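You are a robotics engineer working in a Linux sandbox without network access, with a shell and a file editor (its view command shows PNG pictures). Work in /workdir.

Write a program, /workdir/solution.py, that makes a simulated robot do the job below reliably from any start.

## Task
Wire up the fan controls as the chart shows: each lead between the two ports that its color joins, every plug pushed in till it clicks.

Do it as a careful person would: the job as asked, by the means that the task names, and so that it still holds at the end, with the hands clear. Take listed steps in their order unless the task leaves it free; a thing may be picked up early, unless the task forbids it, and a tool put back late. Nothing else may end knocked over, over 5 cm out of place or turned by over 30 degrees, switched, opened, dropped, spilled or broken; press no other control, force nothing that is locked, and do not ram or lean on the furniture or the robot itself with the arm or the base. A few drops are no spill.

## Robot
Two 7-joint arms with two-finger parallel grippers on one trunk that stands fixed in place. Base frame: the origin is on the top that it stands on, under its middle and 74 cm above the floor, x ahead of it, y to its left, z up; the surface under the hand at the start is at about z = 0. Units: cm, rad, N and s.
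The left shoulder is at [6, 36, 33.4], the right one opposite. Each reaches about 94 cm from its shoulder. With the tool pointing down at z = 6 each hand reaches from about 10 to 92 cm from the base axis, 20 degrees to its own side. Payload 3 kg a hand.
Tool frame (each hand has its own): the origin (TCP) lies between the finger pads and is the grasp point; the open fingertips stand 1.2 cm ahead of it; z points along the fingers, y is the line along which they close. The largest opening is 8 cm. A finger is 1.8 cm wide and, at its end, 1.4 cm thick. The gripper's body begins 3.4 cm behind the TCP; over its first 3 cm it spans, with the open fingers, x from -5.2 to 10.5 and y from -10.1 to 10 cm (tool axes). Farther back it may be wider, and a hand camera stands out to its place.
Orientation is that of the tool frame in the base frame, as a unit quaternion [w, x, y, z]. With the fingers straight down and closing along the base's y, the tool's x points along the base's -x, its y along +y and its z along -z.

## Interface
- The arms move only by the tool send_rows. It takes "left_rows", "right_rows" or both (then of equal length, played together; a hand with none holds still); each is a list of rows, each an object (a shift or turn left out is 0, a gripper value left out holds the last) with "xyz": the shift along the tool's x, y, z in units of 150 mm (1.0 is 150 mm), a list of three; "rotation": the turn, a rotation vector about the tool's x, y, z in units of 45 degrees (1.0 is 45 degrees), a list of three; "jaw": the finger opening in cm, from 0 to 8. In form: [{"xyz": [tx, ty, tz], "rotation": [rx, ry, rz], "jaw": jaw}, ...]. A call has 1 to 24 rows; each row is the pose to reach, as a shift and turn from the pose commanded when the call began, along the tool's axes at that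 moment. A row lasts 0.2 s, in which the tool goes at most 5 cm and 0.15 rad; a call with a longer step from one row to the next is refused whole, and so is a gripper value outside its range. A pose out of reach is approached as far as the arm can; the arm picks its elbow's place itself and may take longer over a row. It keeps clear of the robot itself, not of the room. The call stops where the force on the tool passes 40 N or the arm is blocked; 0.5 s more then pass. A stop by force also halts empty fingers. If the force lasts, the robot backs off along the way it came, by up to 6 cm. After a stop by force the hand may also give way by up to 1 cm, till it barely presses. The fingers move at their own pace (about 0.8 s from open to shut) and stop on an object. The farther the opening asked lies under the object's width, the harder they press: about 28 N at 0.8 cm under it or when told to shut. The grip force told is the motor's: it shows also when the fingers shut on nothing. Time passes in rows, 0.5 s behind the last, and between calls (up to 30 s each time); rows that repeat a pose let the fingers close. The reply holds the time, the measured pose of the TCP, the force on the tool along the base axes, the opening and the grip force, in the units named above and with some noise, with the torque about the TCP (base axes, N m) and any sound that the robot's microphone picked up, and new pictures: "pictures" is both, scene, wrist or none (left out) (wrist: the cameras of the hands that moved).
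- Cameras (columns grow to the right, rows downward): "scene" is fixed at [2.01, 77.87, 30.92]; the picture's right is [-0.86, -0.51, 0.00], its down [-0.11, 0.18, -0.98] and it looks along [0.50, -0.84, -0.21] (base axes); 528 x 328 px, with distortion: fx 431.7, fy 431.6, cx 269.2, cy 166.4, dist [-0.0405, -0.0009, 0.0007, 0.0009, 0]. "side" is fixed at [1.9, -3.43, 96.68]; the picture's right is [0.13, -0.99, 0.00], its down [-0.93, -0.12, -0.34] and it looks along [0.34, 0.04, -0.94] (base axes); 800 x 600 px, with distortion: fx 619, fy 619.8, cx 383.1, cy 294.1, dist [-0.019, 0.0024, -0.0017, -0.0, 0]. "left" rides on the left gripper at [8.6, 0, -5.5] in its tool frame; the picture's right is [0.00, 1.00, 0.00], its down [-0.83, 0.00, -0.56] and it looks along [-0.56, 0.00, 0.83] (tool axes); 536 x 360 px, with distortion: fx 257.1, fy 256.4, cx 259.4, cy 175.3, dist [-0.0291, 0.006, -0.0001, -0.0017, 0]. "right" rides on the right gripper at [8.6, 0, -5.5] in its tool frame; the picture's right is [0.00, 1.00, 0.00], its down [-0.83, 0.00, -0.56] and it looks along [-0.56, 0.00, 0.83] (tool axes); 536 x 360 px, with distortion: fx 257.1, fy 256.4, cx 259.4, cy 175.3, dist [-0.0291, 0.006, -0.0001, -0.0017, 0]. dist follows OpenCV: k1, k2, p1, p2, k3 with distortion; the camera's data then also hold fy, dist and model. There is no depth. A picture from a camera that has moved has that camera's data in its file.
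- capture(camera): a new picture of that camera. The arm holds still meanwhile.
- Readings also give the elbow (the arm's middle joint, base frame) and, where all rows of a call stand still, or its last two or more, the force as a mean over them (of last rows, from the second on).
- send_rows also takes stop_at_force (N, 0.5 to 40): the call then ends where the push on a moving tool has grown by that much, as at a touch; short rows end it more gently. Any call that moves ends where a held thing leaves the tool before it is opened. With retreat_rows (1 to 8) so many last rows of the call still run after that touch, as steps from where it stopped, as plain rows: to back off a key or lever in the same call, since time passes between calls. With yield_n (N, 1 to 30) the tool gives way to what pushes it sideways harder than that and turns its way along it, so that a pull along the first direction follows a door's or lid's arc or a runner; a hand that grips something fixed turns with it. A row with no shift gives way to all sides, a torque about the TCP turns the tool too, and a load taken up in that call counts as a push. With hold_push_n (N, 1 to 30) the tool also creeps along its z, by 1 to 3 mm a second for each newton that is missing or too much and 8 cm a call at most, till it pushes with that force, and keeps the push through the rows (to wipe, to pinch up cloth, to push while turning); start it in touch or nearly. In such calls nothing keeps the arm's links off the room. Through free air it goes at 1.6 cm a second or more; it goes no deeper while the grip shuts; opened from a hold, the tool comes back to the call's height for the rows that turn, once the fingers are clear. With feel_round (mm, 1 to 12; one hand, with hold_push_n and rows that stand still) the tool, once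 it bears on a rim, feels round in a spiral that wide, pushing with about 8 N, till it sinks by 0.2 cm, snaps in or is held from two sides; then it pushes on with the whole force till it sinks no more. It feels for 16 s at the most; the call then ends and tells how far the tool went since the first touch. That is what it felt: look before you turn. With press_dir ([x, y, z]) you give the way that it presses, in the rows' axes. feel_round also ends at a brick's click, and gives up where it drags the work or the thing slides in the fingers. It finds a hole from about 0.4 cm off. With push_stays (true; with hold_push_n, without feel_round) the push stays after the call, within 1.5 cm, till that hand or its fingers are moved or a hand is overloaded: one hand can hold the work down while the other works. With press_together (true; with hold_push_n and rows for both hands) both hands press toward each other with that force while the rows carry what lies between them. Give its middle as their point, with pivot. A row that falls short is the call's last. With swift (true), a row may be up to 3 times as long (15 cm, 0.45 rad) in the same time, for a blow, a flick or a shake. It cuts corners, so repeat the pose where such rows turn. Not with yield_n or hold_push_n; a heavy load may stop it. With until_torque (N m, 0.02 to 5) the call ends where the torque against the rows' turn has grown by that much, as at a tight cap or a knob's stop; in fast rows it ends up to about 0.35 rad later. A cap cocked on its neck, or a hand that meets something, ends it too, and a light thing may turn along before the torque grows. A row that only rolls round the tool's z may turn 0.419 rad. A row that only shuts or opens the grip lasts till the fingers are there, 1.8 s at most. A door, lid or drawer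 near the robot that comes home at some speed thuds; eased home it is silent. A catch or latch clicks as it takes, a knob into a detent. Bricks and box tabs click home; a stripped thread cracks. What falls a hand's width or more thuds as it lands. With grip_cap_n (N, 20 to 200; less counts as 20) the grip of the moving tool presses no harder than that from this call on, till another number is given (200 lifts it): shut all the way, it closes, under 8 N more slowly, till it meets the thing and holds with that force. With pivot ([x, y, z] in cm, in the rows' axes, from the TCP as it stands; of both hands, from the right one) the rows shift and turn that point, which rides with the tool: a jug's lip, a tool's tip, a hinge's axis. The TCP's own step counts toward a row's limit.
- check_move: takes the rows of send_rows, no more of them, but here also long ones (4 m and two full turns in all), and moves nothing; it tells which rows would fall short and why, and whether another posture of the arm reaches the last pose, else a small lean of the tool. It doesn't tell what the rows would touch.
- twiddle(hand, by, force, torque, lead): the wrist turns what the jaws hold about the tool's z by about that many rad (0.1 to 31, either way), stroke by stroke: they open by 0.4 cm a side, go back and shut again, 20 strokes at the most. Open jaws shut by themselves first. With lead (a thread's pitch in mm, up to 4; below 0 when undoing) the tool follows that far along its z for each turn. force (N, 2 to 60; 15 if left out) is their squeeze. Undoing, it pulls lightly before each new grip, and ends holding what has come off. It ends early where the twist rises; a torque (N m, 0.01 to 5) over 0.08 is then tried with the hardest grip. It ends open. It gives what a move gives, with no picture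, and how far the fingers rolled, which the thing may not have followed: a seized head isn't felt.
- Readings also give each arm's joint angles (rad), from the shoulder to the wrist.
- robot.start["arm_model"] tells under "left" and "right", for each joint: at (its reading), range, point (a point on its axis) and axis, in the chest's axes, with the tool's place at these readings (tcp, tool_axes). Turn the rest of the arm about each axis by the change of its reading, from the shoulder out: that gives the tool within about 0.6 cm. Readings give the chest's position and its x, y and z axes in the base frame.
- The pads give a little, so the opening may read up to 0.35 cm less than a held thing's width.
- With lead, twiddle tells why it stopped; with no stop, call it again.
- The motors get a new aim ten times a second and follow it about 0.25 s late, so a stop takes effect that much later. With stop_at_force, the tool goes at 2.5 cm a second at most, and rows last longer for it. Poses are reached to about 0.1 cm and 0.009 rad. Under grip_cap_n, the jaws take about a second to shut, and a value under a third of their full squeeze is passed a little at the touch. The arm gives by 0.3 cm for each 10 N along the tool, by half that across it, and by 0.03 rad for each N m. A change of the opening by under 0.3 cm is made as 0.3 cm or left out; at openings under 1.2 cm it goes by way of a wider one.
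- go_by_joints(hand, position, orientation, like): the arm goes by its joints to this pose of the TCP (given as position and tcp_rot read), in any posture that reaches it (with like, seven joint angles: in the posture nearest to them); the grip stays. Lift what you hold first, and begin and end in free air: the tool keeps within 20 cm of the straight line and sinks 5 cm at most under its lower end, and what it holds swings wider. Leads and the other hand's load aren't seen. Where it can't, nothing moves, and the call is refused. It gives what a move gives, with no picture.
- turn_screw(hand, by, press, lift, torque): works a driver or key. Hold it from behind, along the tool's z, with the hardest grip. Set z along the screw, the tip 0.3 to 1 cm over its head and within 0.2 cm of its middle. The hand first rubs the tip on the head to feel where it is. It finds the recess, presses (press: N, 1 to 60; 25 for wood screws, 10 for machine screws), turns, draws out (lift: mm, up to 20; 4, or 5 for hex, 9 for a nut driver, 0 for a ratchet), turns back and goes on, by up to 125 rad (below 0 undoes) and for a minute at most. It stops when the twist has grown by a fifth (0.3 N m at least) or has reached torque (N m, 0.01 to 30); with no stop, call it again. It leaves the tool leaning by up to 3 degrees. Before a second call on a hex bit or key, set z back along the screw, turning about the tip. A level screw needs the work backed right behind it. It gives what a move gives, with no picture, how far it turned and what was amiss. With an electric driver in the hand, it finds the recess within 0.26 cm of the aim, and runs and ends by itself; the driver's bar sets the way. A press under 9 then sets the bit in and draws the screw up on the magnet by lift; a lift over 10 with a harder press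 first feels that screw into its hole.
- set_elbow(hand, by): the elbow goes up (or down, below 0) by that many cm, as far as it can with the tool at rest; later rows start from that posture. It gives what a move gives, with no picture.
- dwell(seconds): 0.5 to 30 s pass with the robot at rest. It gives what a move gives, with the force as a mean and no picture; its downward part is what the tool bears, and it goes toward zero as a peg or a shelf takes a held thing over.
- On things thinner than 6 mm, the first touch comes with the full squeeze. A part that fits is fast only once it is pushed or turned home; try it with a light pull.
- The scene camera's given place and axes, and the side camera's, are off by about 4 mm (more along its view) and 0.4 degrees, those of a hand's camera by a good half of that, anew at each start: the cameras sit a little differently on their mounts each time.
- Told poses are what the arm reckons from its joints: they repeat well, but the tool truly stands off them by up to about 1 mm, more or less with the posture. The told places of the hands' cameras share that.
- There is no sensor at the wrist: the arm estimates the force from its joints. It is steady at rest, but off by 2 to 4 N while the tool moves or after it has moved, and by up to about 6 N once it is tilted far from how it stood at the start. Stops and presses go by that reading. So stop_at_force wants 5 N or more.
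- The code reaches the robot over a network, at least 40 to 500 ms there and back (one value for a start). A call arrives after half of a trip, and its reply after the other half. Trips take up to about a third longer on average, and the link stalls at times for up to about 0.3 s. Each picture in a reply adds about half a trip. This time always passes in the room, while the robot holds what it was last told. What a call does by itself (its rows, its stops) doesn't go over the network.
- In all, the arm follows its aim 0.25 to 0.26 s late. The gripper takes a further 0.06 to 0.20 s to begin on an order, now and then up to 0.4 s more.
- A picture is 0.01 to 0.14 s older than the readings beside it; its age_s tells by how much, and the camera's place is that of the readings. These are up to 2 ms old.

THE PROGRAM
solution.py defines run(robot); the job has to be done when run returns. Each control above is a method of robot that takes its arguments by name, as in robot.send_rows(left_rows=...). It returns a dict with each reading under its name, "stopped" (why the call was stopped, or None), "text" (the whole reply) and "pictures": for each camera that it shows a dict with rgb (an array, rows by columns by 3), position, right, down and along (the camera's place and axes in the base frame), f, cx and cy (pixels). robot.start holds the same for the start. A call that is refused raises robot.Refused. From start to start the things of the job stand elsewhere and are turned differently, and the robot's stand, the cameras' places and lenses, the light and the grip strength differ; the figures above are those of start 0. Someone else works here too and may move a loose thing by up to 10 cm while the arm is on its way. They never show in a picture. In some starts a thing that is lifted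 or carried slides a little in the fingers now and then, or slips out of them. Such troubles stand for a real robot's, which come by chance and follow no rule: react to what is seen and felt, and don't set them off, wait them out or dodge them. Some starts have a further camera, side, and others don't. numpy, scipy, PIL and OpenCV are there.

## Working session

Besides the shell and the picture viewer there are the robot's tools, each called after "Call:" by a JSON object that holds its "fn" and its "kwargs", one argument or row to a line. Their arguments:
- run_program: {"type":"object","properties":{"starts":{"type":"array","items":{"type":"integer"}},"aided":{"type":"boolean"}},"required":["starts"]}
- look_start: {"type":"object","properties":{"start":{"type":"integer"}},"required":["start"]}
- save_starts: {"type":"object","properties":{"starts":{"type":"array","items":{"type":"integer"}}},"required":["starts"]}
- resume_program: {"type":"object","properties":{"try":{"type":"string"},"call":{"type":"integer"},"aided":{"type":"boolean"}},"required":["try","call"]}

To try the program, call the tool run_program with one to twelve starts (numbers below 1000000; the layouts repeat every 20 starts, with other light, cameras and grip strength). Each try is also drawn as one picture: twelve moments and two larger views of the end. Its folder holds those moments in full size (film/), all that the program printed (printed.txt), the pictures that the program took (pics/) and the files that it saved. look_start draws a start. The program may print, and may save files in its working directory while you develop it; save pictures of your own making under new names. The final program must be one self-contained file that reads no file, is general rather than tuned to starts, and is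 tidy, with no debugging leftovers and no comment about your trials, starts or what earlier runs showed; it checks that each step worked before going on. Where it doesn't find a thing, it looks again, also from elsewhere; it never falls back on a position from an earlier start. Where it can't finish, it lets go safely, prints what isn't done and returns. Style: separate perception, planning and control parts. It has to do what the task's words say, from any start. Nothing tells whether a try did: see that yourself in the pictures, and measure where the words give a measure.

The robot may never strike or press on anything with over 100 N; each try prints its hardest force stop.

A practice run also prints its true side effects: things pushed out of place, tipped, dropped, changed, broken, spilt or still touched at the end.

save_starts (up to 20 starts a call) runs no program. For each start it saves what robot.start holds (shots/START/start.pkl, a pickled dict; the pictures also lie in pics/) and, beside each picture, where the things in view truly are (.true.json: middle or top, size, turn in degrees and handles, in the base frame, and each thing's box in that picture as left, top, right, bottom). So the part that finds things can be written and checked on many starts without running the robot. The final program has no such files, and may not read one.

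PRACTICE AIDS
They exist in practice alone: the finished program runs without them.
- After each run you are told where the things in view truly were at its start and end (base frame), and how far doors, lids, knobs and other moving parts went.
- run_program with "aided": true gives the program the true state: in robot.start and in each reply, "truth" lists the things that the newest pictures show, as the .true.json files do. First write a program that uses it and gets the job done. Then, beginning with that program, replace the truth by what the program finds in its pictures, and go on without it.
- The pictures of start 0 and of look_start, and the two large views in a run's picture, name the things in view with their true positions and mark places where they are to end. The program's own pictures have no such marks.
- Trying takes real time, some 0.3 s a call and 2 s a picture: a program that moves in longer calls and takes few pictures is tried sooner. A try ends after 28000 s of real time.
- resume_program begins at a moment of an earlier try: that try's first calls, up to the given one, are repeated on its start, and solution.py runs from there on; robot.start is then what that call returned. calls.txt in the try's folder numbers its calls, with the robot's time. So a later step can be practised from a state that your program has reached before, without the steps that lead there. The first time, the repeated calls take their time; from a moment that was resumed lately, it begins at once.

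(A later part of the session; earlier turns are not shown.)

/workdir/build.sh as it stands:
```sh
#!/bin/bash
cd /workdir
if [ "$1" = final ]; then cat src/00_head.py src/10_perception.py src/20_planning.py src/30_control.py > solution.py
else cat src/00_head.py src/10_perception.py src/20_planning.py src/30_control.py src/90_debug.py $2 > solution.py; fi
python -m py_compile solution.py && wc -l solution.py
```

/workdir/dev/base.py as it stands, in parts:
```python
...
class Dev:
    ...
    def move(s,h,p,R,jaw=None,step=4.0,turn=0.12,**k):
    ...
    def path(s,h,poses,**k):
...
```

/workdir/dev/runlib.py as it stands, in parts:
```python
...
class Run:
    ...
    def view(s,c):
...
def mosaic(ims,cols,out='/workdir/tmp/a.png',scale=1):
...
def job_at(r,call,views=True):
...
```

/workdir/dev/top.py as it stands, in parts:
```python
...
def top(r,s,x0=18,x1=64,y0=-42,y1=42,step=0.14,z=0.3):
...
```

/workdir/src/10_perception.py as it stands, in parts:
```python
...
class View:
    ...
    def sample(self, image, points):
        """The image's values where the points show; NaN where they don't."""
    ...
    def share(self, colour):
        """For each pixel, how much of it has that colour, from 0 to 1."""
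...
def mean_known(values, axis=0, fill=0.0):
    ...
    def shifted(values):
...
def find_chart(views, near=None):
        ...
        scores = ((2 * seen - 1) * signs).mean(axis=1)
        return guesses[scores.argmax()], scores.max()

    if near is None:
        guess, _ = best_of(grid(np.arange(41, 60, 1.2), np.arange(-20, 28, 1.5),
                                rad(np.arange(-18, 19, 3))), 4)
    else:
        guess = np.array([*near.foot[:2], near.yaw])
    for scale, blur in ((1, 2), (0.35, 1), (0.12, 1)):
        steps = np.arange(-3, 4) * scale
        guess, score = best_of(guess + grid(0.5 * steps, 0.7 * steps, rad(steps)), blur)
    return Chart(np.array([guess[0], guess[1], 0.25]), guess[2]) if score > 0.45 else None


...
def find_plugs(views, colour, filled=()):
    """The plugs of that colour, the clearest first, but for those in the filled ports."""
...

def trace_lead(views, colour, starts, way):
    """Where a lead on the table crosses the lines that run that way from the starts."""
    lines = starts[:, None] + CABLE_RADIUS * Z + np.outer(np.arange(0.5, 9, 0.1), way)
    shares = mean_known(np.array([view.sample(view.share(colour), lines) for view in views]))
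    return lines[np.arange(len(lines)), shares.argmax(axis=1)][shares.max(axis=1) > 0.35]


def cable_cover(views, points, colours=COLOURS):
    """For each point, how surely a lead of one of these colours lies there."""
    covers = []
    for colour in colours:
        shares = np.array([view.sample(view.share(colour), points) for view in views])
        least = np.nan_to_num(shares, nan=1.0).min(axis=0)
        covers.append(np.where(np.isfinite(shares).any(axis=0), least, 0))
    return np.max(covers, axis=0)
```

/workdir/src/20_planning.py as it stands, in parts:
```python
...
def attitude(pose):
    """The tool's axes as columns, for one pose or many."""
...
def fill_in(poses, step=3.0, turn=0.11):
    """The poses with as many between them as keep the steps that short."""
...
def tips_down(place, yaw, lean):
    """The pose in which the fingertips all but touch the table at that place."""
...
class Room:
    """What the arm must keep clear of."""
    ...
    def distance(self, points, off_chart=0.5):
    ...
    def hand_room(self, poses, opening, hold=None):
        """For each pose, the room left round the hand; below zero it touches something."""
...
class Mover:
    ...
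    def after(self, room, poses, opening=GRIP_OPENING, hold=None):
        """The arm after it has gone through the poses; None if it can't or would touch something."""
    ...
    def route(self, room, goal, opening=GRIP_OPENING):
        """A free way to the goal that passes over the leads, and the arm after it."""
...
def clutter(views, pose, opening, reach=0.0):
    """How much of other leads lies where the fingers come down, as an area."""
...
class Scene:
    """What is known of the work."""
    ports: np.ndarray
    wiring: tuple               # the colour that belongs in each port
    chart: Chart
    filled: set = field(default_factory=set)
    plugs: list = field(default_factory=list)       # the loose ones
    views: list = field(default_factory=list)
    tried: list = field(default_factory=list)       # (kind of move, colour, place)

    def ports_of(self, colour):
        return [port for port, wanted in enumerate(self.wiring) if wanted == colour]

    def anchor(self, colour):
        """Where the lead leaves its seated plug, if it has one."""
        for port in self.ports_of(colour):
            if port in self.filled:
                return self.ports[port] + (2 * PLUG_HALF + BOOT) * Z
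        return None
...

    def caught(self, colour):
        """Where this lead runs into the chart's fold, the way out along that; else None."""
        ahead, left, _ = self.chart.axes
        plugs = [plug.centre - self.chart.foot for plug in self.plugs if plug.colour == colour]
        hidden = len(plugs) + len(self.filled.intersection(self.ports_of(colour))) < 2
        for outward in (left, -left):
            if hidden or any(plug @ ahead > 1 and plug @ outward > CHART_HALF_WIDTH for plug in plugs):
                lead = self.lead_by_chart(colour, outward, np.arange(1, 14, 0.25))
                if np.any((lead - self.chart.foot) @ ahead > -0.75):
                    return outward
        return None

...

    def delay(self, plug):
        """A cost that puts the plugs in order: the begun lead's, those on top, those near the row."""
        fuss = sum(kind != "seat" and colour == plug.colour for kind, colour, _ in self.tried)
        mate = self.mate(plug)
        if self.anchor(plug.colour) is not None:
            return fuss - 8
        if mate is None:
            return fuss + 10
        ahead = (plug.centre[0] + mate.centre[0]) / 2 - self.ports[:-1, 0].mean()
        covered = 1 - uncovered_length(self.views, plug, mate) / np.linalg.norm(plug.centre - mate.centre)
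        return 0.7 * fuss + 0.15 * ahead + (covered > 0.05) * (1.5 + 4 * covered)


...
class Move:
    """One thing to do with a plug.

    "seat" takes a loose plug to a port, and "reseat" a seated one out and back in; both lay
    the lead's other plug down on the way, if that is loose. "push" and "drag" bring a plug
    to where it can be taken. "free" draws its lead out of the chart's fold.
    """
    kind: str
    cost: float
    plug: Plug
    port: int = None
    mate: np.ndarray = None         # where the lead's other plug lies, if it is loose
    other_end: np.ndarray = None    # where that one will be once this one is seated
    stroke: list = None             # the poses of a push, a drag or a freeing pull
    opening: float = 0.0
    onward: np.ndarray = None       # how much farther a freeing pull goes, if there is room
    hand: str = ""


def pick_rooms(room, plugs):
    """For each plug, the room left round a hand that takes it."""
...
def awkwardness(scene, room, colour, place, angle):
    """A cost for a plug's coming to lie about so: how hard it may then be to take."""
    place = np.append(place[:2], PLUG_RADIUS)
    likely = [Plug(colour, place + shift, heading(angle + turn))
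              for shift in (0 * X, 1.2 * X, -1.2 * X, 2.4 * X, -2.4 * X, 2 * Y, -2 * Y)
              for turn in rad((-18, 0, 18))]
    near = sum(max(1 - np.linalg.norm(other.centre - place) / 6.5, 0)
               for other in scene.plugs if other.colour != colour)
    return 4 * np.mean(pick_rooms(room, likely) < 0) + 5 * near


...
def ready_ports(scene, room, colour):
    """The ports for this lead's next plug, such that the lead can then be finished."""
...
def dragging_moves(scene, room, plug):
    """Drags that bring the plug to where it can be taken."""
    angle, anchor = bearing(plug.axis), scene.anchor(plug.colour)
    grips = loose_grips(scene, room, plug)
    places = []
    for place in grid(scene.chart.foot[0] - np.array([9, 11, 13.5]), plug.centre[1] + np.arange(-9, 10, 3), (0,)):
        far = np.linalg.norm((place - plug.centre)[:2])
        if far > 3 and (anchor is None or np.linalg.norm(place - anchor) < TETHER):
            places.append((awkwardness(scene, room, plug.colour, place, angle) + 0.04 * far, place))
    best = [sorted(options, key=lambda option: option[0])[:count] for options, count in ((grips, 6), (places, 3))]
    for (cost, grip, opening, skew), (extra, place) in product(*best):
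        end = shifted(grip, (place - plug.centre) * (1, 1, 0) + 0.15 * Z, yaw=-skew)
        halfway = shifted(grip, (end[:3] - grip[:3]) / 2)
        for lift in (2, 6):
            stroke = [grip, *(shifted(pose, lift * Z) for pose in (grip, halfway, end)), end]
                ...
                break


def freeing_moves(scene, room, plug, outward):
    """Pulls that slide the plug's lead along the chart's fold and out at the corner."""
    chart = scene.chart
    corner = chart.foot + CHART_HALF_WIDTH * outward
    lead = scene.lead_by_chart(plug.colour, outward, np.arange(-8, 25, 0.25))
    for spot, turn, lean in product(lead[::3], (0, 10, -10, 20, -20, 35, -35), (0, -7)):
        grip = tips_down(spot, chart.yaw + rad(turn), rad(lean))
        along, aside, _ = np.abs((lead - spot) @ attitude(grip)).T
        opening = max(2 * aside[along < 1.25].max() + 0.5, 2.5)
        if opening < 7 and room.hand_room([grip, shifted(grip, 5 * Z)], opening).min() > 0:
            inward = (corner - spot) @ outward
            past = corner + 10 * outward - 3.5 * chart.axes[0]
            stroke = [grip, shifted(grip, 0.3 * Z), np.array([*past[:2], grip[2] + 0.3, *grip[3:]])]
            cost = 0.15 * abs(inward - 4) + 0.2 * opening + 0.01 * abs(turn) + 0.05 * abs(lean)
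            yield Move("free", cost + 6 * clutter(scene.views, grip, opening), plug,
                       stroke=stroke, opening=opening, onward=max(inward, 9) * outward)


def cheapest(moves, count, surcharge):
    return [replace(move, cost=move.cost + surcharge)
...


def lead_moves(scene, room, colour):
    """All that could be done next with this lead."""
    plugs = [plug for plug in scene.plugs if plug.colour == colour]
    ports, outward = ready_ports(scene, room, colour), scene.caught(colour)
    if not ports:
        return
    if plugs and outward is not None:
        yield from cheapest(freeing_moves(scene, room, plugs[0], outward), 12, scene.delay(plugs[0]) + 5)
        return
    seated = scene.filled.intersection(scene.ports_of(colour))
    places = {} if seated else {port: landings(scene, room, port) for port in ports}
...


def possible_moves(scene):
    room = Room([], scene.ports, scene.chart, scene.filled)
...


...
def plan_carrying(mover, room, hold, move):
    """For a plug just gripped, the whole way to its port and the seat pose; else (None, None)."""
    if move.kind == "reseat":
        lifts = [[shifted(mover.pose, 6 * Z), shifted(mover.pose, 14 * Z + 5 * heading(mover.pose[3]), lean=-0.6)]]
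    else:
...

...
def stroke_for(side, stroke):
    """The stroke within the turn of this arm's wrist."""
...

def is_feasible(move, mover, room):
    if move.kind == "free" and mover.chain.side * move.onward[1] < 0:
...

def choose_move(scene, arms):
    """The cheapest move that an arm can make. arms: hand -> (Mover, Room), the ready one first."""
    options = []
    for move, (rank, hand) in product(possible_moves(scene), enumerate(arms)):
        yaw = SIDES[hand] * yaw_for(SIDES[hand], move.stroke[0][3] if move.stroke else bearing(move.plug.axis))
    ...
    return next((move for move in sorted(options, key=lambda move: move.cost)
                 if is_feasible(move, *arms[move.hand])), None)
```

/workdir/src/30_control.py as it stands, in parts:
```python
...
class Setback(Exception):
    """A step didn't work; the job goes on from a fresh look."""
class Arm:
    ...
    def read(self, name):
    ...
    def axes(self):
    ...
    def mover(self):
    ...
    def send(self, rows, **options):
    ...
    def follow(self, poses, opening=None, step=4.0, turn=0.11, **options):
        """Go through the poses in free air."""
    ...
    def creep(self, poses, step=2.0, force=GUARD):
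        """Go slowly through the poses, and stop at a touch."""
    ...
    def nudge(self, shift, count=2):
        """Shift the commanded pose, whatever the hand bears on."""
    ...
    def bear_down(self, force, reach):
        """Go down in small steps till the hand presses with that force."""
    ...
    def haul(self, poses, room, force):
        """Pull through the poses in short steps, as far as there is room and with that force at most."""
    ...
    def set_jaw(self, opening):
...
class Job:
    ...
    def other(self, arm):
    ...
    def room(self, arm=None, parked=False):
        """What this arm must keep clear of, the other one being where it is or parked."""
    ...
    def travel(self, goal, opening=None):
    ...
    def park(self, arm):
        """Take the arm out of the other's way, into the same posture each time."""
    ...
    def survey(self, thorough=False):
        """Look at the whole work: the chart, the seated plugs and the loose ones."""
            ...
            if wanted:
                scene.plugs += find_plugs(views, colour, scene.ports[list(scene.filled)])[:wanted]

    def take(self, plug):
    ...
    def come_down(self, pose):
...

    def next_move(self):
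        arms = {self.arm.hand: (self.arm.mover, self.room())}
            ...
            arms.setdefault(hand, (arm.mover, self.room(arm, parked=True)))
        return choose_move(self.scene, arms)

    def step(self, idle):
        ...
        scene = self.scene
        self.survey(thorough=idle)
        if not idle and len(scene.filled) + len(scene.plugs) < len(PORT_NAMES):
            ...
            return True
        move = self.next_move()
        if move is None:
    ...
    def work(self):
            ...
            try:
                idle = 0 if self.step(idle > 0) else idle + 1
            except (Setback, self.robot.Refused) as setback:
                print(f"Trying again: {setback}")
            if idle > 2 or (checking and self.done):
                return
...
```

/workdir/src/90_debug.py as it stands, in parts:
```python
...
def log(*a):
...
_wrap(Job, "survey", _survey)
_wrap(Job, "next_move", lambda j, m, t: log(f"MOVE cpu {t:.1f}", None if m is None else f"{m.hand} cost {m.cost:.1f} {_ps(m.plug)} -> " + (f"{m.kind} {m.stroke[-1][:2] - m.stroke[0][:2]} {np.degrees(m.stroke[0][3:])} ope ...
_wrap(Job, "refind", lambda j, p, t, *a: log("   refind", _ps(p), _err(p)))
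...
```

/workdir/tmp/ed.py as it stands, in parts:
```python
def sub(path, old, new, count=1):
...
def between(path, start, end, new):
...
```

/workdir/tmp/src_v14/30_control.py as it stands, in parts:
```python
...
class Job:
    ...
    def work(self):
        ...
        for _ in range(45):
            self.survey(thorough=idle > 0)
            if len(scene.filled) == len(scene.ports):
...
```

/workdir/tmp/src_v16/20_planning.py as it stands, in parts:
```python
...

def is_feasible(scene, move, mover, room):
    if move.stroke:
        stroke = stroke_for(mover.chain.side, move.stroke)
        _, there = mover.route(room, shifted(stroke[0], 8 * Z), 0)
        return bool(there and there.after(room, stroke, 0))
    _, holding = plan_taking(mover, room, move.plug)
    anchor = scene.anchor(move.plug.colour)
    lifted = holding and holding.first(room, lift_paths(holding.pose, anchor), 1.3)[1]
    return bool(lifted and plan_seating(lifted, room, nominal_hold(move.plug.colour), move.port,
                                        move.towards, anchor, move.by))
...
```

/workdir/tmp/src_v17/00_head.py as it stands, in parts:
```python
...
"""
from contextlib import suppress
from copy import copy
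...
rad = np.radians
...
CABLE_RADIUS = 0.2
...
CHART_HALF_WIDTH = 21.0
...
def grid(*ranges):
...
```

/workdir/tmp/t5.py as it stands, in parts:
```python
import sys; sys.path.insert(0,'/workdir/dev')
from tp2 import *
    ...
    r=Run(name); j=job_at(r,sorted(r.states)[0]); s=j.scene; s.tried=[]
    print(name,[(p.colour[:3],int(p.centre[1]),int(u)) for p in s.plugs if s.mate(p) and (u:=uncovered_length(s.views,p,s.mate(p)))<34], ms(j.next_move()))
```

```bash
cd /workdir && cat tmp/exp5.py; for r in 021_start0 021_start2 021_start11; do cut -c1-700 runs/$r/dbg.txt | tail -12; done; cat tmp/ed.py
```

```text
_K=[0,None]
def _state(j, c):
    _K[0]+=1; c=_K[1]=c or _K[1]
    seen=""
    if _K[0]%3==1:
        j.robot.capture(camera="scene")
        T = _T[0]
        j.arm.look(); T = T + _T[0]
        seen = sorted({(t["name"][:3], tuple(t["centre"][:2]), t.get("yaw") if "chart" in t["name"] else 0) for t in T if t["name"] in (c + " plug", "wiring chart")})
    log("   X", j.arm.pose[:3], j.arm.read("width"), j.arm.read("force"), j.arms["left"].read("force"), seen)
def _work(j):
    j.get_ready(); j.survey(True); s = j.scene
    plug = [p for p in s.plugs if s.beside_chart(p)][0]
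    room = Room([], s.ports, s.chart, s.filled).with_plugs(s.others(plug))
    for m in sorted(freeing_moves(s, room, plug), key=lambda m: m.cost):
        if is_feasible(m, j.arm.mover, j.room()): break
    else: log("no grip"); return
    log("grip", m.cost, m.stroke[0][:3], np.degrees(m.stroke[0][3:]), m.opening, m.stroke[-1][:3])
    try: j.free(m)
    except Setback as e: log("SETBACK", e)
    j.let_go(); j.survey(True)
Job.work = _work
[119]    X [ 49.81 -24.81   2.  ] 0.27 [ 8.1 19.  -0.6] [-10.8 -16.4  29. ] [('bla', (45.1, -14.3), 0), ('bla', (62.2, -5.0), 0), ('wir', (64.4, 9.6), -87.0)]
[120]    X [ 49.7  -25.83   2.04] 0.27 [ 8.5 18.2 -0.5] [-10.8 -16.4  28.9] 
[121]    X [ 49.76 -26.68   2.11] 0.27 [ 9.8 21.3  0.1] [-10.9 -16.4  29. ] 
[124]    X [ 49.33 -28.58   1.9 ] 0.25 [ 1.5 -1.5  0.8] [-8.2 -8.1 25.4] [('bla', (45.2, -17.9), 0), ('bla', (60.8, -14.0), 0), ('wir', (64.5, 10.3), -88.0)]
[125]    X [ 49.33 -29.44   1.87] 0.25 [ 0.9 -1.2  0.4] [-8.  -7.7 25.5] 
[126]    X [ 49.25 -30.54   1.9 ] 0.25 [ 0.9 -0.5  0. ] [-8.1 -7.4 25.4] 
[146] SURVEY right t=207 cpu 5.1 filled [] chart [54.97 10.39] 2.9 views [136, 138, 140, 142, 144, 146]
[146]     black [ 61.04 -14.1    0.48] yaw 17 dip -3 m 0.81
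[146]     black [ 45.23 -19.87   0.67] yaw 90 dip -9 m 0.72
[146]     seated: []
[148] PRINT Not plugged in: supply OUT, wall LINE, wall FAN, wall LIGHT, receiver LIGHT IN, receiver FAN IN, receiver LIGHT OUT, receiver FAN OUT, motor POWER, lamp POWER
[148] END [('blu', [35.3, 23.1, 0.6]), ('blu', [33.0, -13.2, 0.6]), ('gre', [37.4, 17.0, 0.6]), ('gre', [39.0, -19.4, 0.6]), ('red', [45.1, 25.8, 0.6]), ('red', [42.0, -10.5, 0.6]), ('yel', [45.0, 18.4, 0.7]), ('yel', [43.9, -17.9, 0.6]), ('bla', [45.2, -19.8, 0.6]), ('bla', [60.9, -14.2, 0.7])]
[121]    X [ 49.66 -33.27   1.86] 0.2 [1.6 0.3 0.3] [-1.1 -5.3 26. ] 
[124]    X [ 49.69 -34.26   1.84] 0.2 [ 0.2 -0.9 -1.6] [-1.3 -5.1 26.3] [('bla', (44.2, -25.0), 0), ('bla', (66.7, -20.7), 0), ('wir', (63.5, 4.3), -90.0)]
[125]    X [ 49.73 -35.25   1.87] 0.2 [ 0.6 -0.3 -2.1] [-1.1 -4.8 26. ] 
[126]    X [ 49.69 -36.22   1.86] 0.2 [ 0.2 -0.1  1.1] [-1.3 -4.7 26.1] 
[129]    X [ 49.72 -37.27   1.83] 0.2 [-0.3 -1.8  1. ] [-1.1 -4.6 25.8] [('bla', (43.7, -28.2), 0), ('bla', (66.0, -21.2), 0), ('wir', (63.5, 4.3), -90.0)]
[130]    X [ 49.74 -38.2    1.9 ] 0.2 [ 0.1 -1.4  1.1] [-1.3 -4.2 26.1] 
[150] SURVEY right t=227 cpu 7.4 filled [] chart [53.65  4.78] 0.5 views [140, 142, 144, 146, 148, 150]
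[150]     black [74.15 70.45  0.7 ] yaw -130 dip 21 m 0.80
[150]     black [ 43.64 -29.07   0.72] yaw 118 dip -11 m 0.71
[150]     seated: []
[152] PRINT Not plugged in: supply OUT, wall LINE, wall FAN, wall LIGHT, receiver LIGHT IN, receiver FAN IN, receiver LIGHT OUT, receiver FAN OUT, motor POWER, lamp POWER
[152] END [('blu', [34.7, 15.5, 0.6]), ('blu', [34.1, -20.9, 0.6]), ('gre', [39.3, 13.7, 0.6]), ('gre', [38.3, -22.7, 0.6]), ('red', [42.6, 14.2, 0.6]), ('red', [42.6, -22.2, 0.6]), ('yel', [45.2, 20.6, 0.7]), ('yel', [44.3, -15.7, 0.6]), ('bla', [43.8, -29.1, 0.7]), ('bla', [65.6, -21.7, 0.7])]
[91]    X [ 51.56 -23.5    1.72] 0.16 [0.5 0.4 0.2] [-4.4 -4.8 25.2] 
[94]    X [ 51.63 -24.5    1.73] 0.16 [ 0.8 -0.9  0. ] [-4.2 -4.5 24.9] [('wir', (63.6, 6.7), -88.0), ('yel', (44.8, -3.5), 0), ('yel', (58.9, -14.5), 0)]
[95]    X [ 51.62 -25.47   1.67] 0.16 [-0.8 -0.1  0.3] [-4.4 -4.2 25.2] 
[96]    X [ 51.66 -26.41   1.75] 0.16 [-1.1 -1.3  0.1] [-4.1 -3.9 25. ] 
[116] SURVEY right t=190 cpu 5.8 filled [] chart [53.99  6.79] 2.1 views [106, 108, 110, 112, 114, 116]
[116]     black [50.    7.15  0.48] yaw 93 dip -1 m 0.77
[116]     black [ 49.66 -29.2    0.46] yaw -95 dip -8 m 0.74
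[116]     yellow [44.48 -5.56  0.68] yaw 93 dip -3 m 0.85
[116]     yellow [ 58.59 -16.33   0.57] yaw 58 dip -0 m 0.83
[116]     seated: []
[118] PRINT Not plugged in: supply OUT, wall LINE, wall FAN, wall LIGHT, receiver LIGHT IN, receiver FAN IN, receiver LIGHT OUT, receiver FAN OUT, motor POWER, lamp POWER
[118] END [('blu', [33.4, 21.8, 0.6]), ('blu', [35.6, -14.5, 0.6]), ('gre', [37.5, 23.4, 0.6]), ('gre', [38.7, -12.9, 0.6]), ('red', [41.4, 22.7, 0.6]), ('red', [43.0, -13.6, 0.6]), ('yel', [44.6, -5.5, 0.7]), ('bla', [50.1, 7.1, 0.7]), ('bla', [49.8, -29.3, 0.6])]
def sub(path, old, new, count=1):
    s=open(path).read()
    assert old in s, (path, old[:60])
    open(path,'w').write(s.replace(old,new,count))
def between(path, start, end, new):
    s=open(path).read()
    a=s.index(start); b=s.index(end,a) if end else len(s)
    open(path,'w').write(s[:a]+new+s[b:])
H='/workdir/src/00_head.py'; P='/workdir/src/10_perception.py'; L='/workdir/src/20_planning.py'; C='/workdir/src/30_control.py'; D='/workdir/src/90_debug.py'
```

```bash
cd /workdir && awk '/    def free\(self/,/    def let_go/' runs/021_start0/solution.py; awk '/^def plan_steadying/,/^def stroke_for/' runs/021_start0/solution.py;  awk '/    def bear_down/,/    def holds_plug/' runs/021_start0/solution.py; grep -n " X " runs/021_start0/dbg.txt | cut -c1-200 | head -50
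```

```text
    def free(self, move):
        """Pinch a lead and slide it out of the chart's fold; the other hand steadies the chart."""
        arm, helper = self.arm, self.other(self.arm)
        stroke = stroke_for(arm.side, move.stroke)
        self.travel(shifted(stroke[0], 8 * Z), move.opening)
        self.come_down(stroke[0])
        log("   pinch", arm.set_jaw(0), arm.read("gripper_force"))
        path = plan_steadying(helper.mover, self.room(helper), self.scene.chart)
        if path is None:
            raise Setback("the chart's top edge is out of reach")
        try:
            helper.follow(path[:-1], 0)
            helper.creep(path[-1:])
            helper.bear_down(25, 2.8)
            _state(self, move.plug.colour)
            arm.haul(stroke[1:], 30)
        finally:
            helper.nudge(1.5 * Z)
            helper.follow([shifted(helper.pose, 5 * Z)])
            self.park(helper)
            arm.set_jaw(2.4)

    def let_go(self):
def plan_steadying(mover, room, chart):
    """The way to where the shut fingers lie level just over the chart's top edge, or None."""
    side = mover.chain.side
    for aside in (9, 13, 5):
        pose = pose_with(-0.9 * X, chart.face(side * aside, CHART_LENGTH) + 1.5 * Z,
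                         yaw_for(side, chart.yaw + np.pi), rad(88))
        path, there = mover.route(room, shifted(pose, 6 * Z), 0)
        if there and there.after(room, [pose], 0):
            return path + [pose]
    return None


def stroke_for(side, stroke):
    def bear_down(self, force, reach):
        """Go down in small steps till the hand presses with that force."""
        free, lowest = self.read("force")[2], self.pose[2] - reach
        while self.read("force")[2] - free < force:
            if self.nudge(-0.25 * Z) or self.pose[2] < lowest:
                raise Setback("the hand finds nothing to press on")

    def haul(self, poses, force):
        """Go through the poses in short steps, while the pull stays under that force."""
        free, path = self.read("force"), fill_in([self.pose, *poses], step=1.0)
        for shift in np.diff(path[:, :3], axis=0):
            if self.send([{"xyz": list(part * shift @ self.axes / 15)} for part in (0.5, 1)]):
                raise Setback("the pull was stopped")
            _state(self.job, None)
            if np.linalg.norm(self.read("force") - free) > force:
                self.nudge(-shift)
                raise Setback("the lead is stuck")

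    @property
    def holds_plug(self):
17:[64]    X [50.62  5.98  1.41] 0.27 [0.3 0.1 1.2] [-11.    2.1  28.3] [('bla', (46.4, 16.7), 0), ('bla', (57.9, -16.2), 0), ('wir', (63.5, 11.5), -93.0)]
18:[65]    X [50.59  5.95  1.63] 0.27 [-0.4  0.5 -0.2] [-11.    2.1  28.2] 
19:[66]    X [50.57  4.97  1.73] 0.27 [-0.5  1.5 -0.6] [-11.1   2.2  28.2] 
20:[69]    X [50.54  3.96  1.64] 0.27 [1.5 0.3 0.6] [-11.2   2.3  28.3] [('bla', (46.0, 14.6), 0), ('bla', (58.0, -16.1), 0), ('wir', (63.5, 11.5), -93.0)]
21:[70]    X [50.5   3.03  1.68] 0.27 [ 1.  -0.1  0.8] [-11.2   2.2  28.2] 
22:[71]    X [50.46  2.04  1.64] 0.27 [0.6 1.  0.4] [-11.1   2.2  28.1] 
23:[74]    X [50.41  1.04  1.67] 0.27 [0.7 0.7 0.6] [-11.3   2.2  28.2] [('bla', (45.4, 11.5), 0), ('bla', (57.8, -15.9), 0), ('wir', (63.5, 11.4), -93.0)]
24:[75]    X [50.41  0.04  1.63] 0.27 [1.1 1.2 1.6] [-11.4   2.1  28.1] 
25:[76]    X [50.41 -0.95  1.65] 0.27 [1.2 1.1 1.7] [-11.3   2.1  28.1] 
26:[79]    X [50.31 -1.9   1.67] 0.27 [0.3 0.9 1.5] [-11.    2.1  28.1] [('bla', (45.1, 8.6), 0), ('bla', (57.2, -15.4), 0), ('wir', (63.5, 11.4), -93.0)]
27:[80]    X [50.3  -2.93  1.67] 0.27 [ 0.4 -0.4  0.8] [-11.    1.9  28.1] 
28:[81]    X [50.27 -3.85  1.64] 0.27 [ 1.  -0.6  0.7] [-11.1   2.   28.1] 
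29:[84]    X [50.28 -4.89  1.66] 0.27 [ 1.5 -0.5  1.7] [-11.   2.  28.] [('bla', (45.0, 5.5), 0), ('bla', (57.0, -15.4), 0), ('wir', (63.5, 11.4), -93.0)]
30:[85]    X [50.19 -5.85  1.6 ] 0.27 [1.3 0.6 0.5] [-10.9   1.9  28. ] 
31:[86]    X [50.22 -6.81  1.66] 0.27 [1.5 2.7 0.5] [-10.9   2.3  28.1] 
32:[89]    X [50.28 -7.67  1.72] 0.27 [0.9 3.7 0.1] [-10.7   0.6  28. ] [('bla', (45.0, 2.7), 0), ('bla', (57.9, -14.0), 0), ('wir', (63.5, 11.4), -93.0)]
33:[90]    X [50.2  -8.67  1.67] 0.27 [ 0.9  5.1 -0.2] [-11.1   0.   27.9] 
34:[91]    X [50.26 -9.55  1.73] 0.27 [ 1.9  6.6 -0.7] [-10.8  -0.3  27.9] 
35:[94]    X [ 50.24 -10.43   1.76] 0.27 [ 3.1 10.4 -1.4] [-8.2 -5.1 27. ] [('bla', (45.3, 0.0), 0), ('bla', (58.8, -13.8), 0), ('wir', (63.7, 11.0), -92.0)]
36:[95]    X [ 50.3  -11.11   1.9 ] 0.27 [ 5.9 15.9 -1.8] [-7.7 -8.8 26.7] 
37:[96]    X [ 50.37 -11.91   1.96] 0.29 [ 9.4 21.6 -1.2] [ -8.9 -13.3  26.4] 
38:[99]    X [ 50.3  -12.91   1.96] 0.27 [ 9.3 20.8 -1.5] [ -8.1 -13.7  26.4] [('bla', (45.4, -2.7), 0), ('bla', (45.4, -2.4), 0), ('bla', (60.9, -14.0), 0), ('bla', (61.2, -13.4), 0), ('wir', (64.0, 
39:[100]    X [ 50.27 -13.81   2.01] 0.27 [ 8.7 22.1 -0.5] [ -7.1 -13.9  26.3] 
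40:[101]    X [ 50.1  -15.12   1.91] 0.27 [1.8 9.7 0.2] [ -6.7 -14.   26.1] 
41:[104]    X [ 49.88 -16.62   1.74] 0.25 [ 1.   4.4 -1.1] [ -6.2 -14.1  25.8] [('bla', (45.4, -6.0), 0), ('bla', (60.3, -12.3), 0), ('wir', (64.2, 10.1), -89.0), ('wir', (64.2, 10.2), -89.0)]
42:[105]    X [ 50.03 -17.16   1.85] 0.27 [ 4.3 12.4 -1.8] [ -5.6 -13.9  25.5] 
43:[106]    X [ 49.96 -18.     1.94] 0.27 [ 6.  15.7 -0.7] [ -5.6 -13.9  25.5] 
44:[109]    X [ 49.81 -19.49   1.79] 0.25 [ 1.9  3.7 -1.1] [ -5.1 -13.8  25.2] [('bla', (45.3, -8.9), 0), ('bla', (63.1, -3.3), 0), ('bla', (63.2, -3.4), 0), ('wir', (64.3, 10.1), -89.0), ('wir', (64.
45:[110]    X [ 49.9  -19.92   1.94] 0.27 [ 5.5 15.9 -1.6] [ -4.7 -13.6  25. ] 
46:[111]    X [ 49.95 -20.73   2.02] 0.27 [ 7.8 21.2 -1.7] [ -4.8 -14.1  26.4] 
47:[114]    X [ 49.98 -21.77   1.99] 0.27 [ 8.7 21.6 -0.8] [ -6.5 -14.6  27.2] [('bla', (45.2, -11.2), 0), ('bla', (63.1, -3.9), 0), ('wir', (64.5, 9.9), -88.0)]
48:[115]    X [ 49.93 -22.61   2.06] 0.27 [ 8.5 22.3  1.2] [ -8.8 -15.3  28.1] 
49:[116]    X [ 49.85 -23.69   2.1 ] 0.27 [ 8.7 23.9 -1. ] [ -9.6 -16.   28.4] 
50:[119]    X [ 49.81 -24.81   2.  ] 0.27 [ 8.1 19.  -0.6] [-10.8 -16.4  29. ] [('bla', (45.1, -14.3), 0), ('bla', (62.2, -5.0), 0), ('wir', (64.4, 9.6), -87.0)]
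51:[120]    X [ 49.7  -25.83   2.04] 0.27 [ 8.5 18.2 -0.5] [-10.8 -16.4  28.9] 
52:[121]    X [ 49.76 -26.68   2.11] 0.27 [ 9.8 21.3  0.1] [-10.9 -16.4  29. ] 
53:[124]    X [ 49.33 -28.58   1.9 ] 0.25 [ 1.5 -1.5  0.8] [-8.2 -8.1 25.4] [('bla', (45.2, -17.9), 0), ('bla', (60.8, -14.0), 0), ('wir', (64.5, 10.3), -88.0)]
54:[125]    X [ 49.33 -29.44   1.87] 0.25 [ 0.9 -1.2  0.4] [-8.  -7.7 25.5] 
55:[126]    X [ 49.25 -30.54   1.9 ] 0.25 [ 0.9 -0.5  0. ] [-8.1 -7.4 25.4] 
```

```bash
cd /workdir/dev && cat > /tmp/w.py <<'E'
import sys; sys.path.insert(0,'/workdir/dev')
from top import *
ims=[]
for name,c in (('022_start0',446),('022_start1',521),('022_start2',443),('021_start11',116)):
    r=Run(name); c=min(r.states,key=lambda k:abs(k-c)); j=job_at(r,c); s=j.scene
    s.views=[r.view(v.call) for v in s.views]
    im=top(r,s,x0=10,x1=90,y0=-90,y1=0,step=0.16,z=0)
    for y in range(-90,0,10): cv2.line(im,(int(-y/0.16),0),(int(-y/0.16),14),(0,0,255),1); cv2.putText(im,str(y),(int(-y/0.16)-14,30),0,0.4,(0,0,255),1)
    ims.append(im)
mosaic(ims,2)
E
python /tmp/w.py
```

```text
(no output)
```

View /workdir/tmp/a.png

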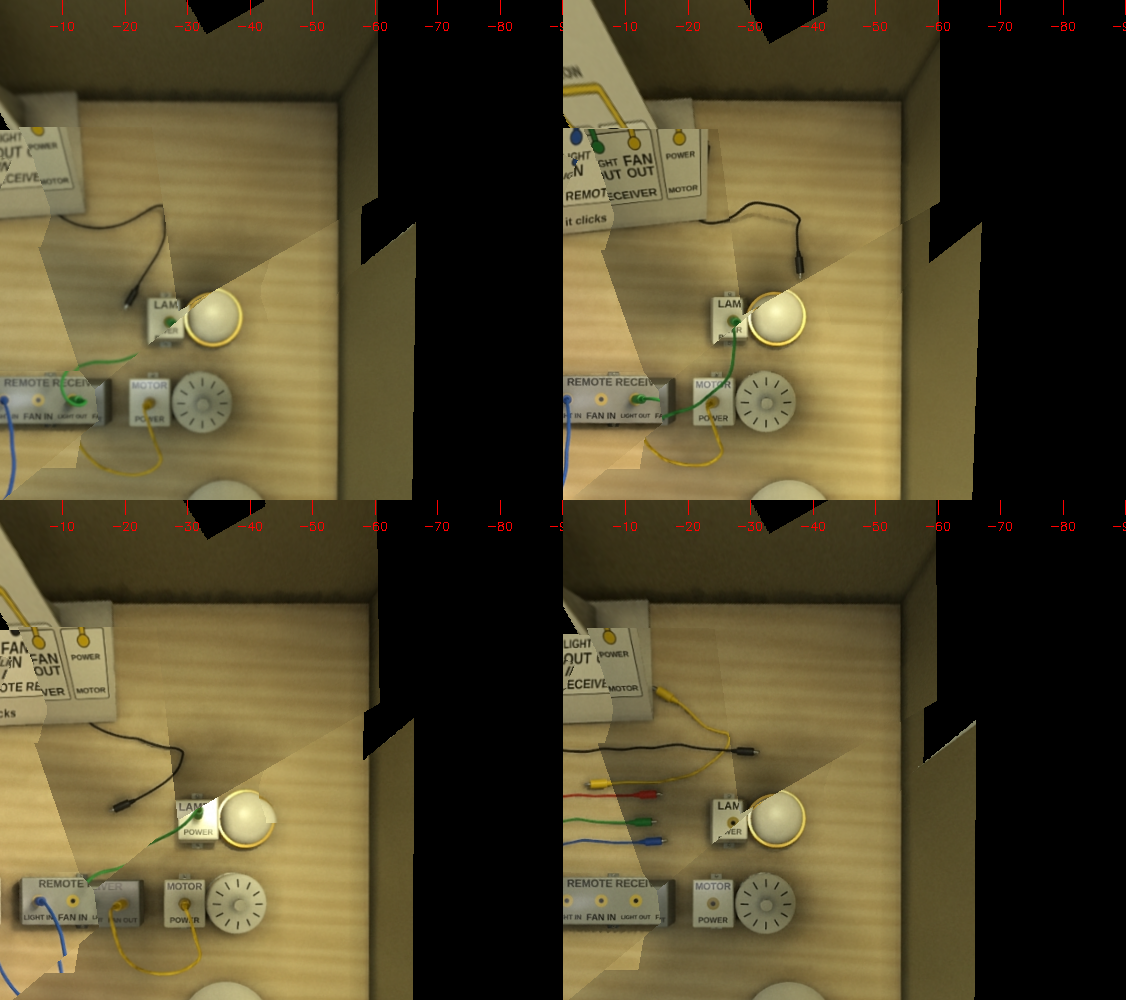

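```bash
cd /workdir/tmp && cp -r ../src src_v18 && cat > e7.py <<'E'
from ed import *
sub(P,'''    for scale, blur in ((1, 2), (0.35, 1), (0.12, 1)):''','''    for scale, blur in ((1, 2), (1, 2), (1, 2), (0.35, 1), (0.12, 1)):''')
between(P,'def trace_lead','def cable_cover','''def trace_lead(views, colour, starts, way):
    """Where a lead on the table first crosses the lines that run that way from the starts."""
    distances = np.arange(0, 14, 0.1)
    lines = starts[:, None] + CABLE_RADIUS * Z + np.outer(distances, way)
    shares = mean_known(np.array([view.sample(view.share(colour), lines) for view in views]))
    crossings = np.where(shares > 0.35, shares - 0.1 * distances, -np.inf).argmax(axis=1)
    return lines[np.arange(len(lines)), crossings][shares.max(axis=1) > 0.35]


''')
between(L,'    def caught(self','    def delay(self','''    def is_plausible(self, plug):
        """Whether a plug can lie there, outside the fittings and the walls."""
        return Room([], self.ports, self.chart).distance(plug.centre[None], 0)[0] > -0.25

    def way_out(self, colour):
        """Where this lead is seen to run into the chart's fold, the way out along that; else None."""
        ahead, left, _ = self.chart.axes
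        plugs = [plug.centre - self.chart.foot for plug in self.plugs if plug.colour == colour]
        hidden = len(plugs) + len(self.filled.intersection(self.ports_of(colour))) < 2
        for outward in (left, -left):
            if hidden or any(plug @ ahead > 1 and plug @ outward > CHART_HALF_WIDTH for plug in plugs):
                lead = self.lead_by_chart(colour, outward, np.arange(1, 14, 0.25))
                if np.any((lead - self.chart.foot) @ ahead > -0.75):
                    return outward
        return self.caught.get(colour)

    def lead_by_chart(self, colour, outward, distances):
        """Points of a lead before the chart and beside it, so far inward from its corner."""
        ahead = self.chart.axes[0]
        starts = (self.chart.foot * (1, 1, 0) + np.outer(CHART_HALF_WIDTH - distances, outward)
                  + np.outer(np.where(distances < -2, 5, -0.5), ahead))
        return trace_lead(self.views, colour, starts, -ahead)

''')
sub(L,'''    tried: list = field(default_factory=list)       # (kind of move, colour, place)
''','''    tried: list = field(default_factory=list)       # (kind of move, colour, place)
    caught: dict = field(default_factory=dict)      # leads felt to be in the fold, and their way out
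''')
sub(L,'''    onward: np.ndarray = None       # how much farther a freeing pull goes, if there is room
''','''    outward: np.ndarray = None      # the way out of the fold
''')
between(L,'def freeing_moves','def cheapest','''def freeing_moves(scene, room, plug, outward):
    """Grips by which to slide the plug's lead along the chart's fold and out at the corner."""
    chart = scene.chart
    corner = chart.foot + CHART_HALF_WIDTH * outward
    lead = scene.lead_by_chart(plug.colour, outward, np.arange(-12, 25, 0.25))
    for spot, turn, lean in product(lead[::3], (0, 10, -10, 20, -20, 35, -35, 55, -55), (0, -7)):
        grip = tips_down(spot, chart.yaw + rad(turn), rad(lean))
        along, aside, _ = np.abs((lead - spot) @ attitude(grip)).T
        opening = max(2 * aside[along < 1.25].max() + 0.5, 2.5)
        if opening < 7 and room.hand_room([grip, shifted(grip, 5 * Z)], opening).min() > 0:
            cost = 0.15 * abs((corner - spot) @ outward - 4) + 0.2 * opening + 0.01 * abs(turn) + 0.05 * abs(lean)
            yield Move("free", cost + 6 * clutter(scene.views, grip, opening), plug,
                       stroke=[grip], opening=opening, outward=outward)


''')
sub(L,'''    ports, outward = ready_ports(scene, room, colour), scene.caught(colour)
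    if not ports:
        return
    if plugs and outward is not None:
        yield from cheapest(freeing_moves(scene, room, plugs[0], outward), 12, scene.delay(plugs[0]) + 5)
        return
''','''    ports = ready_ports(scene, room, colour)
    outward = scene.way_out(colour) if ports and plugs else None
    if outward is not None:
        yield from cheapest(freeing_moves(scene, room, plugs[0], outward), 12, scene.delay(plugs[0]) + 5)
    if not ports or (outward is not None and not last_resort):
        return
''')
sub(L,'def lead_moves(scene, room, colour):\n    """All that could be done next with this lead."""','def lead_moves(scene, room, colour, last_resort):\n    """All that could be done next with this lead. One that seems caught is only freed, if it can be."""')
sub(L,'def possible_moves(scene):','def possible_moves(scene, last_resort):')
sub(L,'lead_moves(scene, room, colour):\n            failures','lead_moves(scene, room, colour, last_resort):\n            failures')
sub(L,'def choose_move(scene, arms):','def choose_move(scene, arms, last_resort):')
sub(L,'product(possible_moves(scene), enumerate(arms))','product(possible_moves(scene, last_resort), enumerate(arms))')
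sub(L,'is_feasible(move, *arms[move.hand])','is_feasible(scene, move, *arms[move.hand])')
sub(L,'''def plan_steadying(''','''def plan_freeing(mover, room, chart, outward):
    """For a lead just pinched: the pull along the fold, the way up, and the way to lay it down."""
    ahead, start = chart.axes[0], shifted(mover.pose, 0.3 * Z)
    corner = (chart.foot + CHART_HALF_WIDTH * outward - 3.7 * ahead) * (1, 1, 0) + start[2] * Z
    middle = (chart.foot - 9 * ahead) * (1, 1, 0)
    past = max((start[:3] - corner) @ outward + 3, 8)
    for reach, turn in product((25, 22, 19, 16), (0, 15, 30)):
        yaw = chart.yaw - mover.chain.side * rad(turn)
        pull = [start, np.array([*(corner + past * outward), chart.yaw, 0]),
                np.array([*(corner + reach * outward + ahead), yaw, 0])]
        lift = [np.array([*(corner + (reach - 8) * outward - 2 * ahead + 29 * Z), yaw, 0])]
        lay = [np.array([*(middle + 14 * outward + 30 * Z), 0, 0]), tips_down(middle - 12 * outward, 0, 0) + (0, 0, 0.6, 0, 0)]
        if mover.after(room, pull + lift + lay, 0):
            return pull, lift, lay
    return None


def plan_steadying(''')
between(L,'def is_feasible','    if move.kind == "reseat":\n        room = room.without','''def is_feasible(scene, move, mover, room):
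    if move.kind == "free" and mover.chain.side * move.outward[1] < 0:
        return False
    if move.stroke:
        stroke = stroke_for(mover.chain.side, move.stroke)
        _, there = mover.route(room, shifted(stroke[0], 8 * Z), move.opening)
        done = there and there.after(room, stroke, move.opening)
        return bool(done and (move.kind != "free" or plan_freeing(done, room, scene.chart, move.outward)))
''')
sub(L,'''    return 4 * np.mean(pick_rooms(room, likely) < 0) + 5 * near
''','''    cornered = max(scene.ports[-1, 1] - place[1], 0)
    return 4 * np.mean(pick_rooms(room, likely) < 0) + 5 * near + 0.3 * cornered
''')
sub(L,'''    places = []
    for place in grid(scene.chart.foot[0] - np.array([9, 11, 13.5]), plug.centre[1] + np.arange(-9, 10, 3), (0,)):
''','''    places, sideways = [], np.arange(-9, max(scene.ports[-1, 1] - plug.centre[1], -4) + 14, 3)
    for place in grid(scene.chart.foot[0] - np.array([9, 11, 13.5]), plug.centre[1] + sideways, (0,)):
''')
sub(L,'for lift in (2, 6):','for lift in (2, 6, 11):')

between(C,'    def haul(self','    @property\n    def holds_plug','''    def haul(self, poses, force):
        """Pull through the poses in short steps; where that takes such a force, go back till it is slack."""
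        def step(start, end):
            row = {"xyz": list((end - start)[:3] @ attitude(start) / 15),
                   "rotation": list(Rotation.from_matrix(attitude(start).T @ attitude(end)).as_rotvec() / rad(45))}
            stopped = self.send([{name: [value / 2 for value in values] for name, values in row.items()}, row])
            return np.inf if stopped else np.linalg.norm(self.read("force") - free)

        free, path = self.read("force"), fill_in([self.pose, *poses], step=1.0, turn=0.05)
        for index in range(1, len(path)):
            if step(path[index - 1], path[index]) > force:
                for back in range(index, 0, -1):
                    if step(path[back], path[back - 1]) < 4:
                        break
                raise Setback("the lead is stuck")

''')
between(C,'    def free(self','    def let_go','''    def free(self, move):
        """Pinch a lead, slide it out of the chart's fold and lay it down before the chart."""
        arm, scene = self.arm, self.scene
        grip, = stroke_for(arm.side, move.stroke)
        self.travel(shifted(grip, 8 * Z), move.opening)
        self.come_down(grip)
        try:
            if not 0.08 < arm.set_jaw(0) < 0.9:
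                raise Setback("the fingers missed the lead")
            plan = plan_freeing(arm.mover, self.room(), scene.chart, move.outward)
            if plan is None:
                raise Setback("there is no room to pull the lead out")
            pull, lift, lay = plan
            scene.caught[move.plug.colour] = move.outward
            with self.chart_held():
                arm.haul(pull + lift, 33)
            if arm.read("width") < 0.08:
                raise Setback("the lead has slipped out")
            del scene.caught[move.plug.colour]
            arm.creep(lay, force=8)
        finally:
            arm.set_jaw(4)

    @contextmanager
    def chart_held(self):
        """The other hand presses on the chart's top edge meanwhile."""
        helper = self.other(self.arm)
        path = plan_steadying(helper.mover, self.room(helper), self.scene.chart)
        if path is None:
            raise Setback("the chart's top edge is out of reach")
        try:
            helper.follow(path[:-1], 0)
            helper.creep(path[-1:])
            helper.bear_down(25, 2.8)
            yield
        finally:
            helper.nudge(1.5 * Z)
            helper.follow([shifted(helper.pose, 5 * Z)])
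            self.park(helper)

''')
sub(H,'from contextlib import suppress','from contextlib import contextmanager, suppress')
sub(C,'''                scene.plugs += find_plugs(views, colour, scene.ports[list(scene.filled)])[:wanted]
''','''                plugs = find_plugs(views, colour, scene.ports[list(scene.filled)])
                scene.plugs += list(filter(scene.is_plausible, plugs))[:wanted]
''')
sub(C,'def next_move(self):','def next_move(self, last_resort):')
sub(C,'choose_move(self.scene, arms)','choose_move(self.scene, arms, last_resort)')
sub(C,'move = self.next_move()','move = self.next_move(last_resort=idle > 1)')
sub(C,'self.survey(thorough=idle)','self.survey(thorough=idle > 0)')
sub(C,'self.step(idle > 0)','self.step(idle)')
sub(C,'if idle > 2 or','if idle > 3 or')
sub(D,'lambda j, m, t: log(f"MOVE','lambda j, m, t, **k: log(f"MOVE')
E
python e7.py && cd .. && ./build.sh && sed -i 's/j.next_move()/j.next_move(False)/' dev/*.py && cat dev/lib.py | head -20
```

```text
2032 solution.py
import sys,time,pickle,json,glob,os
sys.path.insert(0,'/workdir/dev')
exec(''.join(open('/workdir/src/'+f).read() for f in ('00_head.py','10_perception.py','20_planning.py','30_control.py')))
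np.set_printoptions(precision=2,suppress=True,linewidth=220)
```

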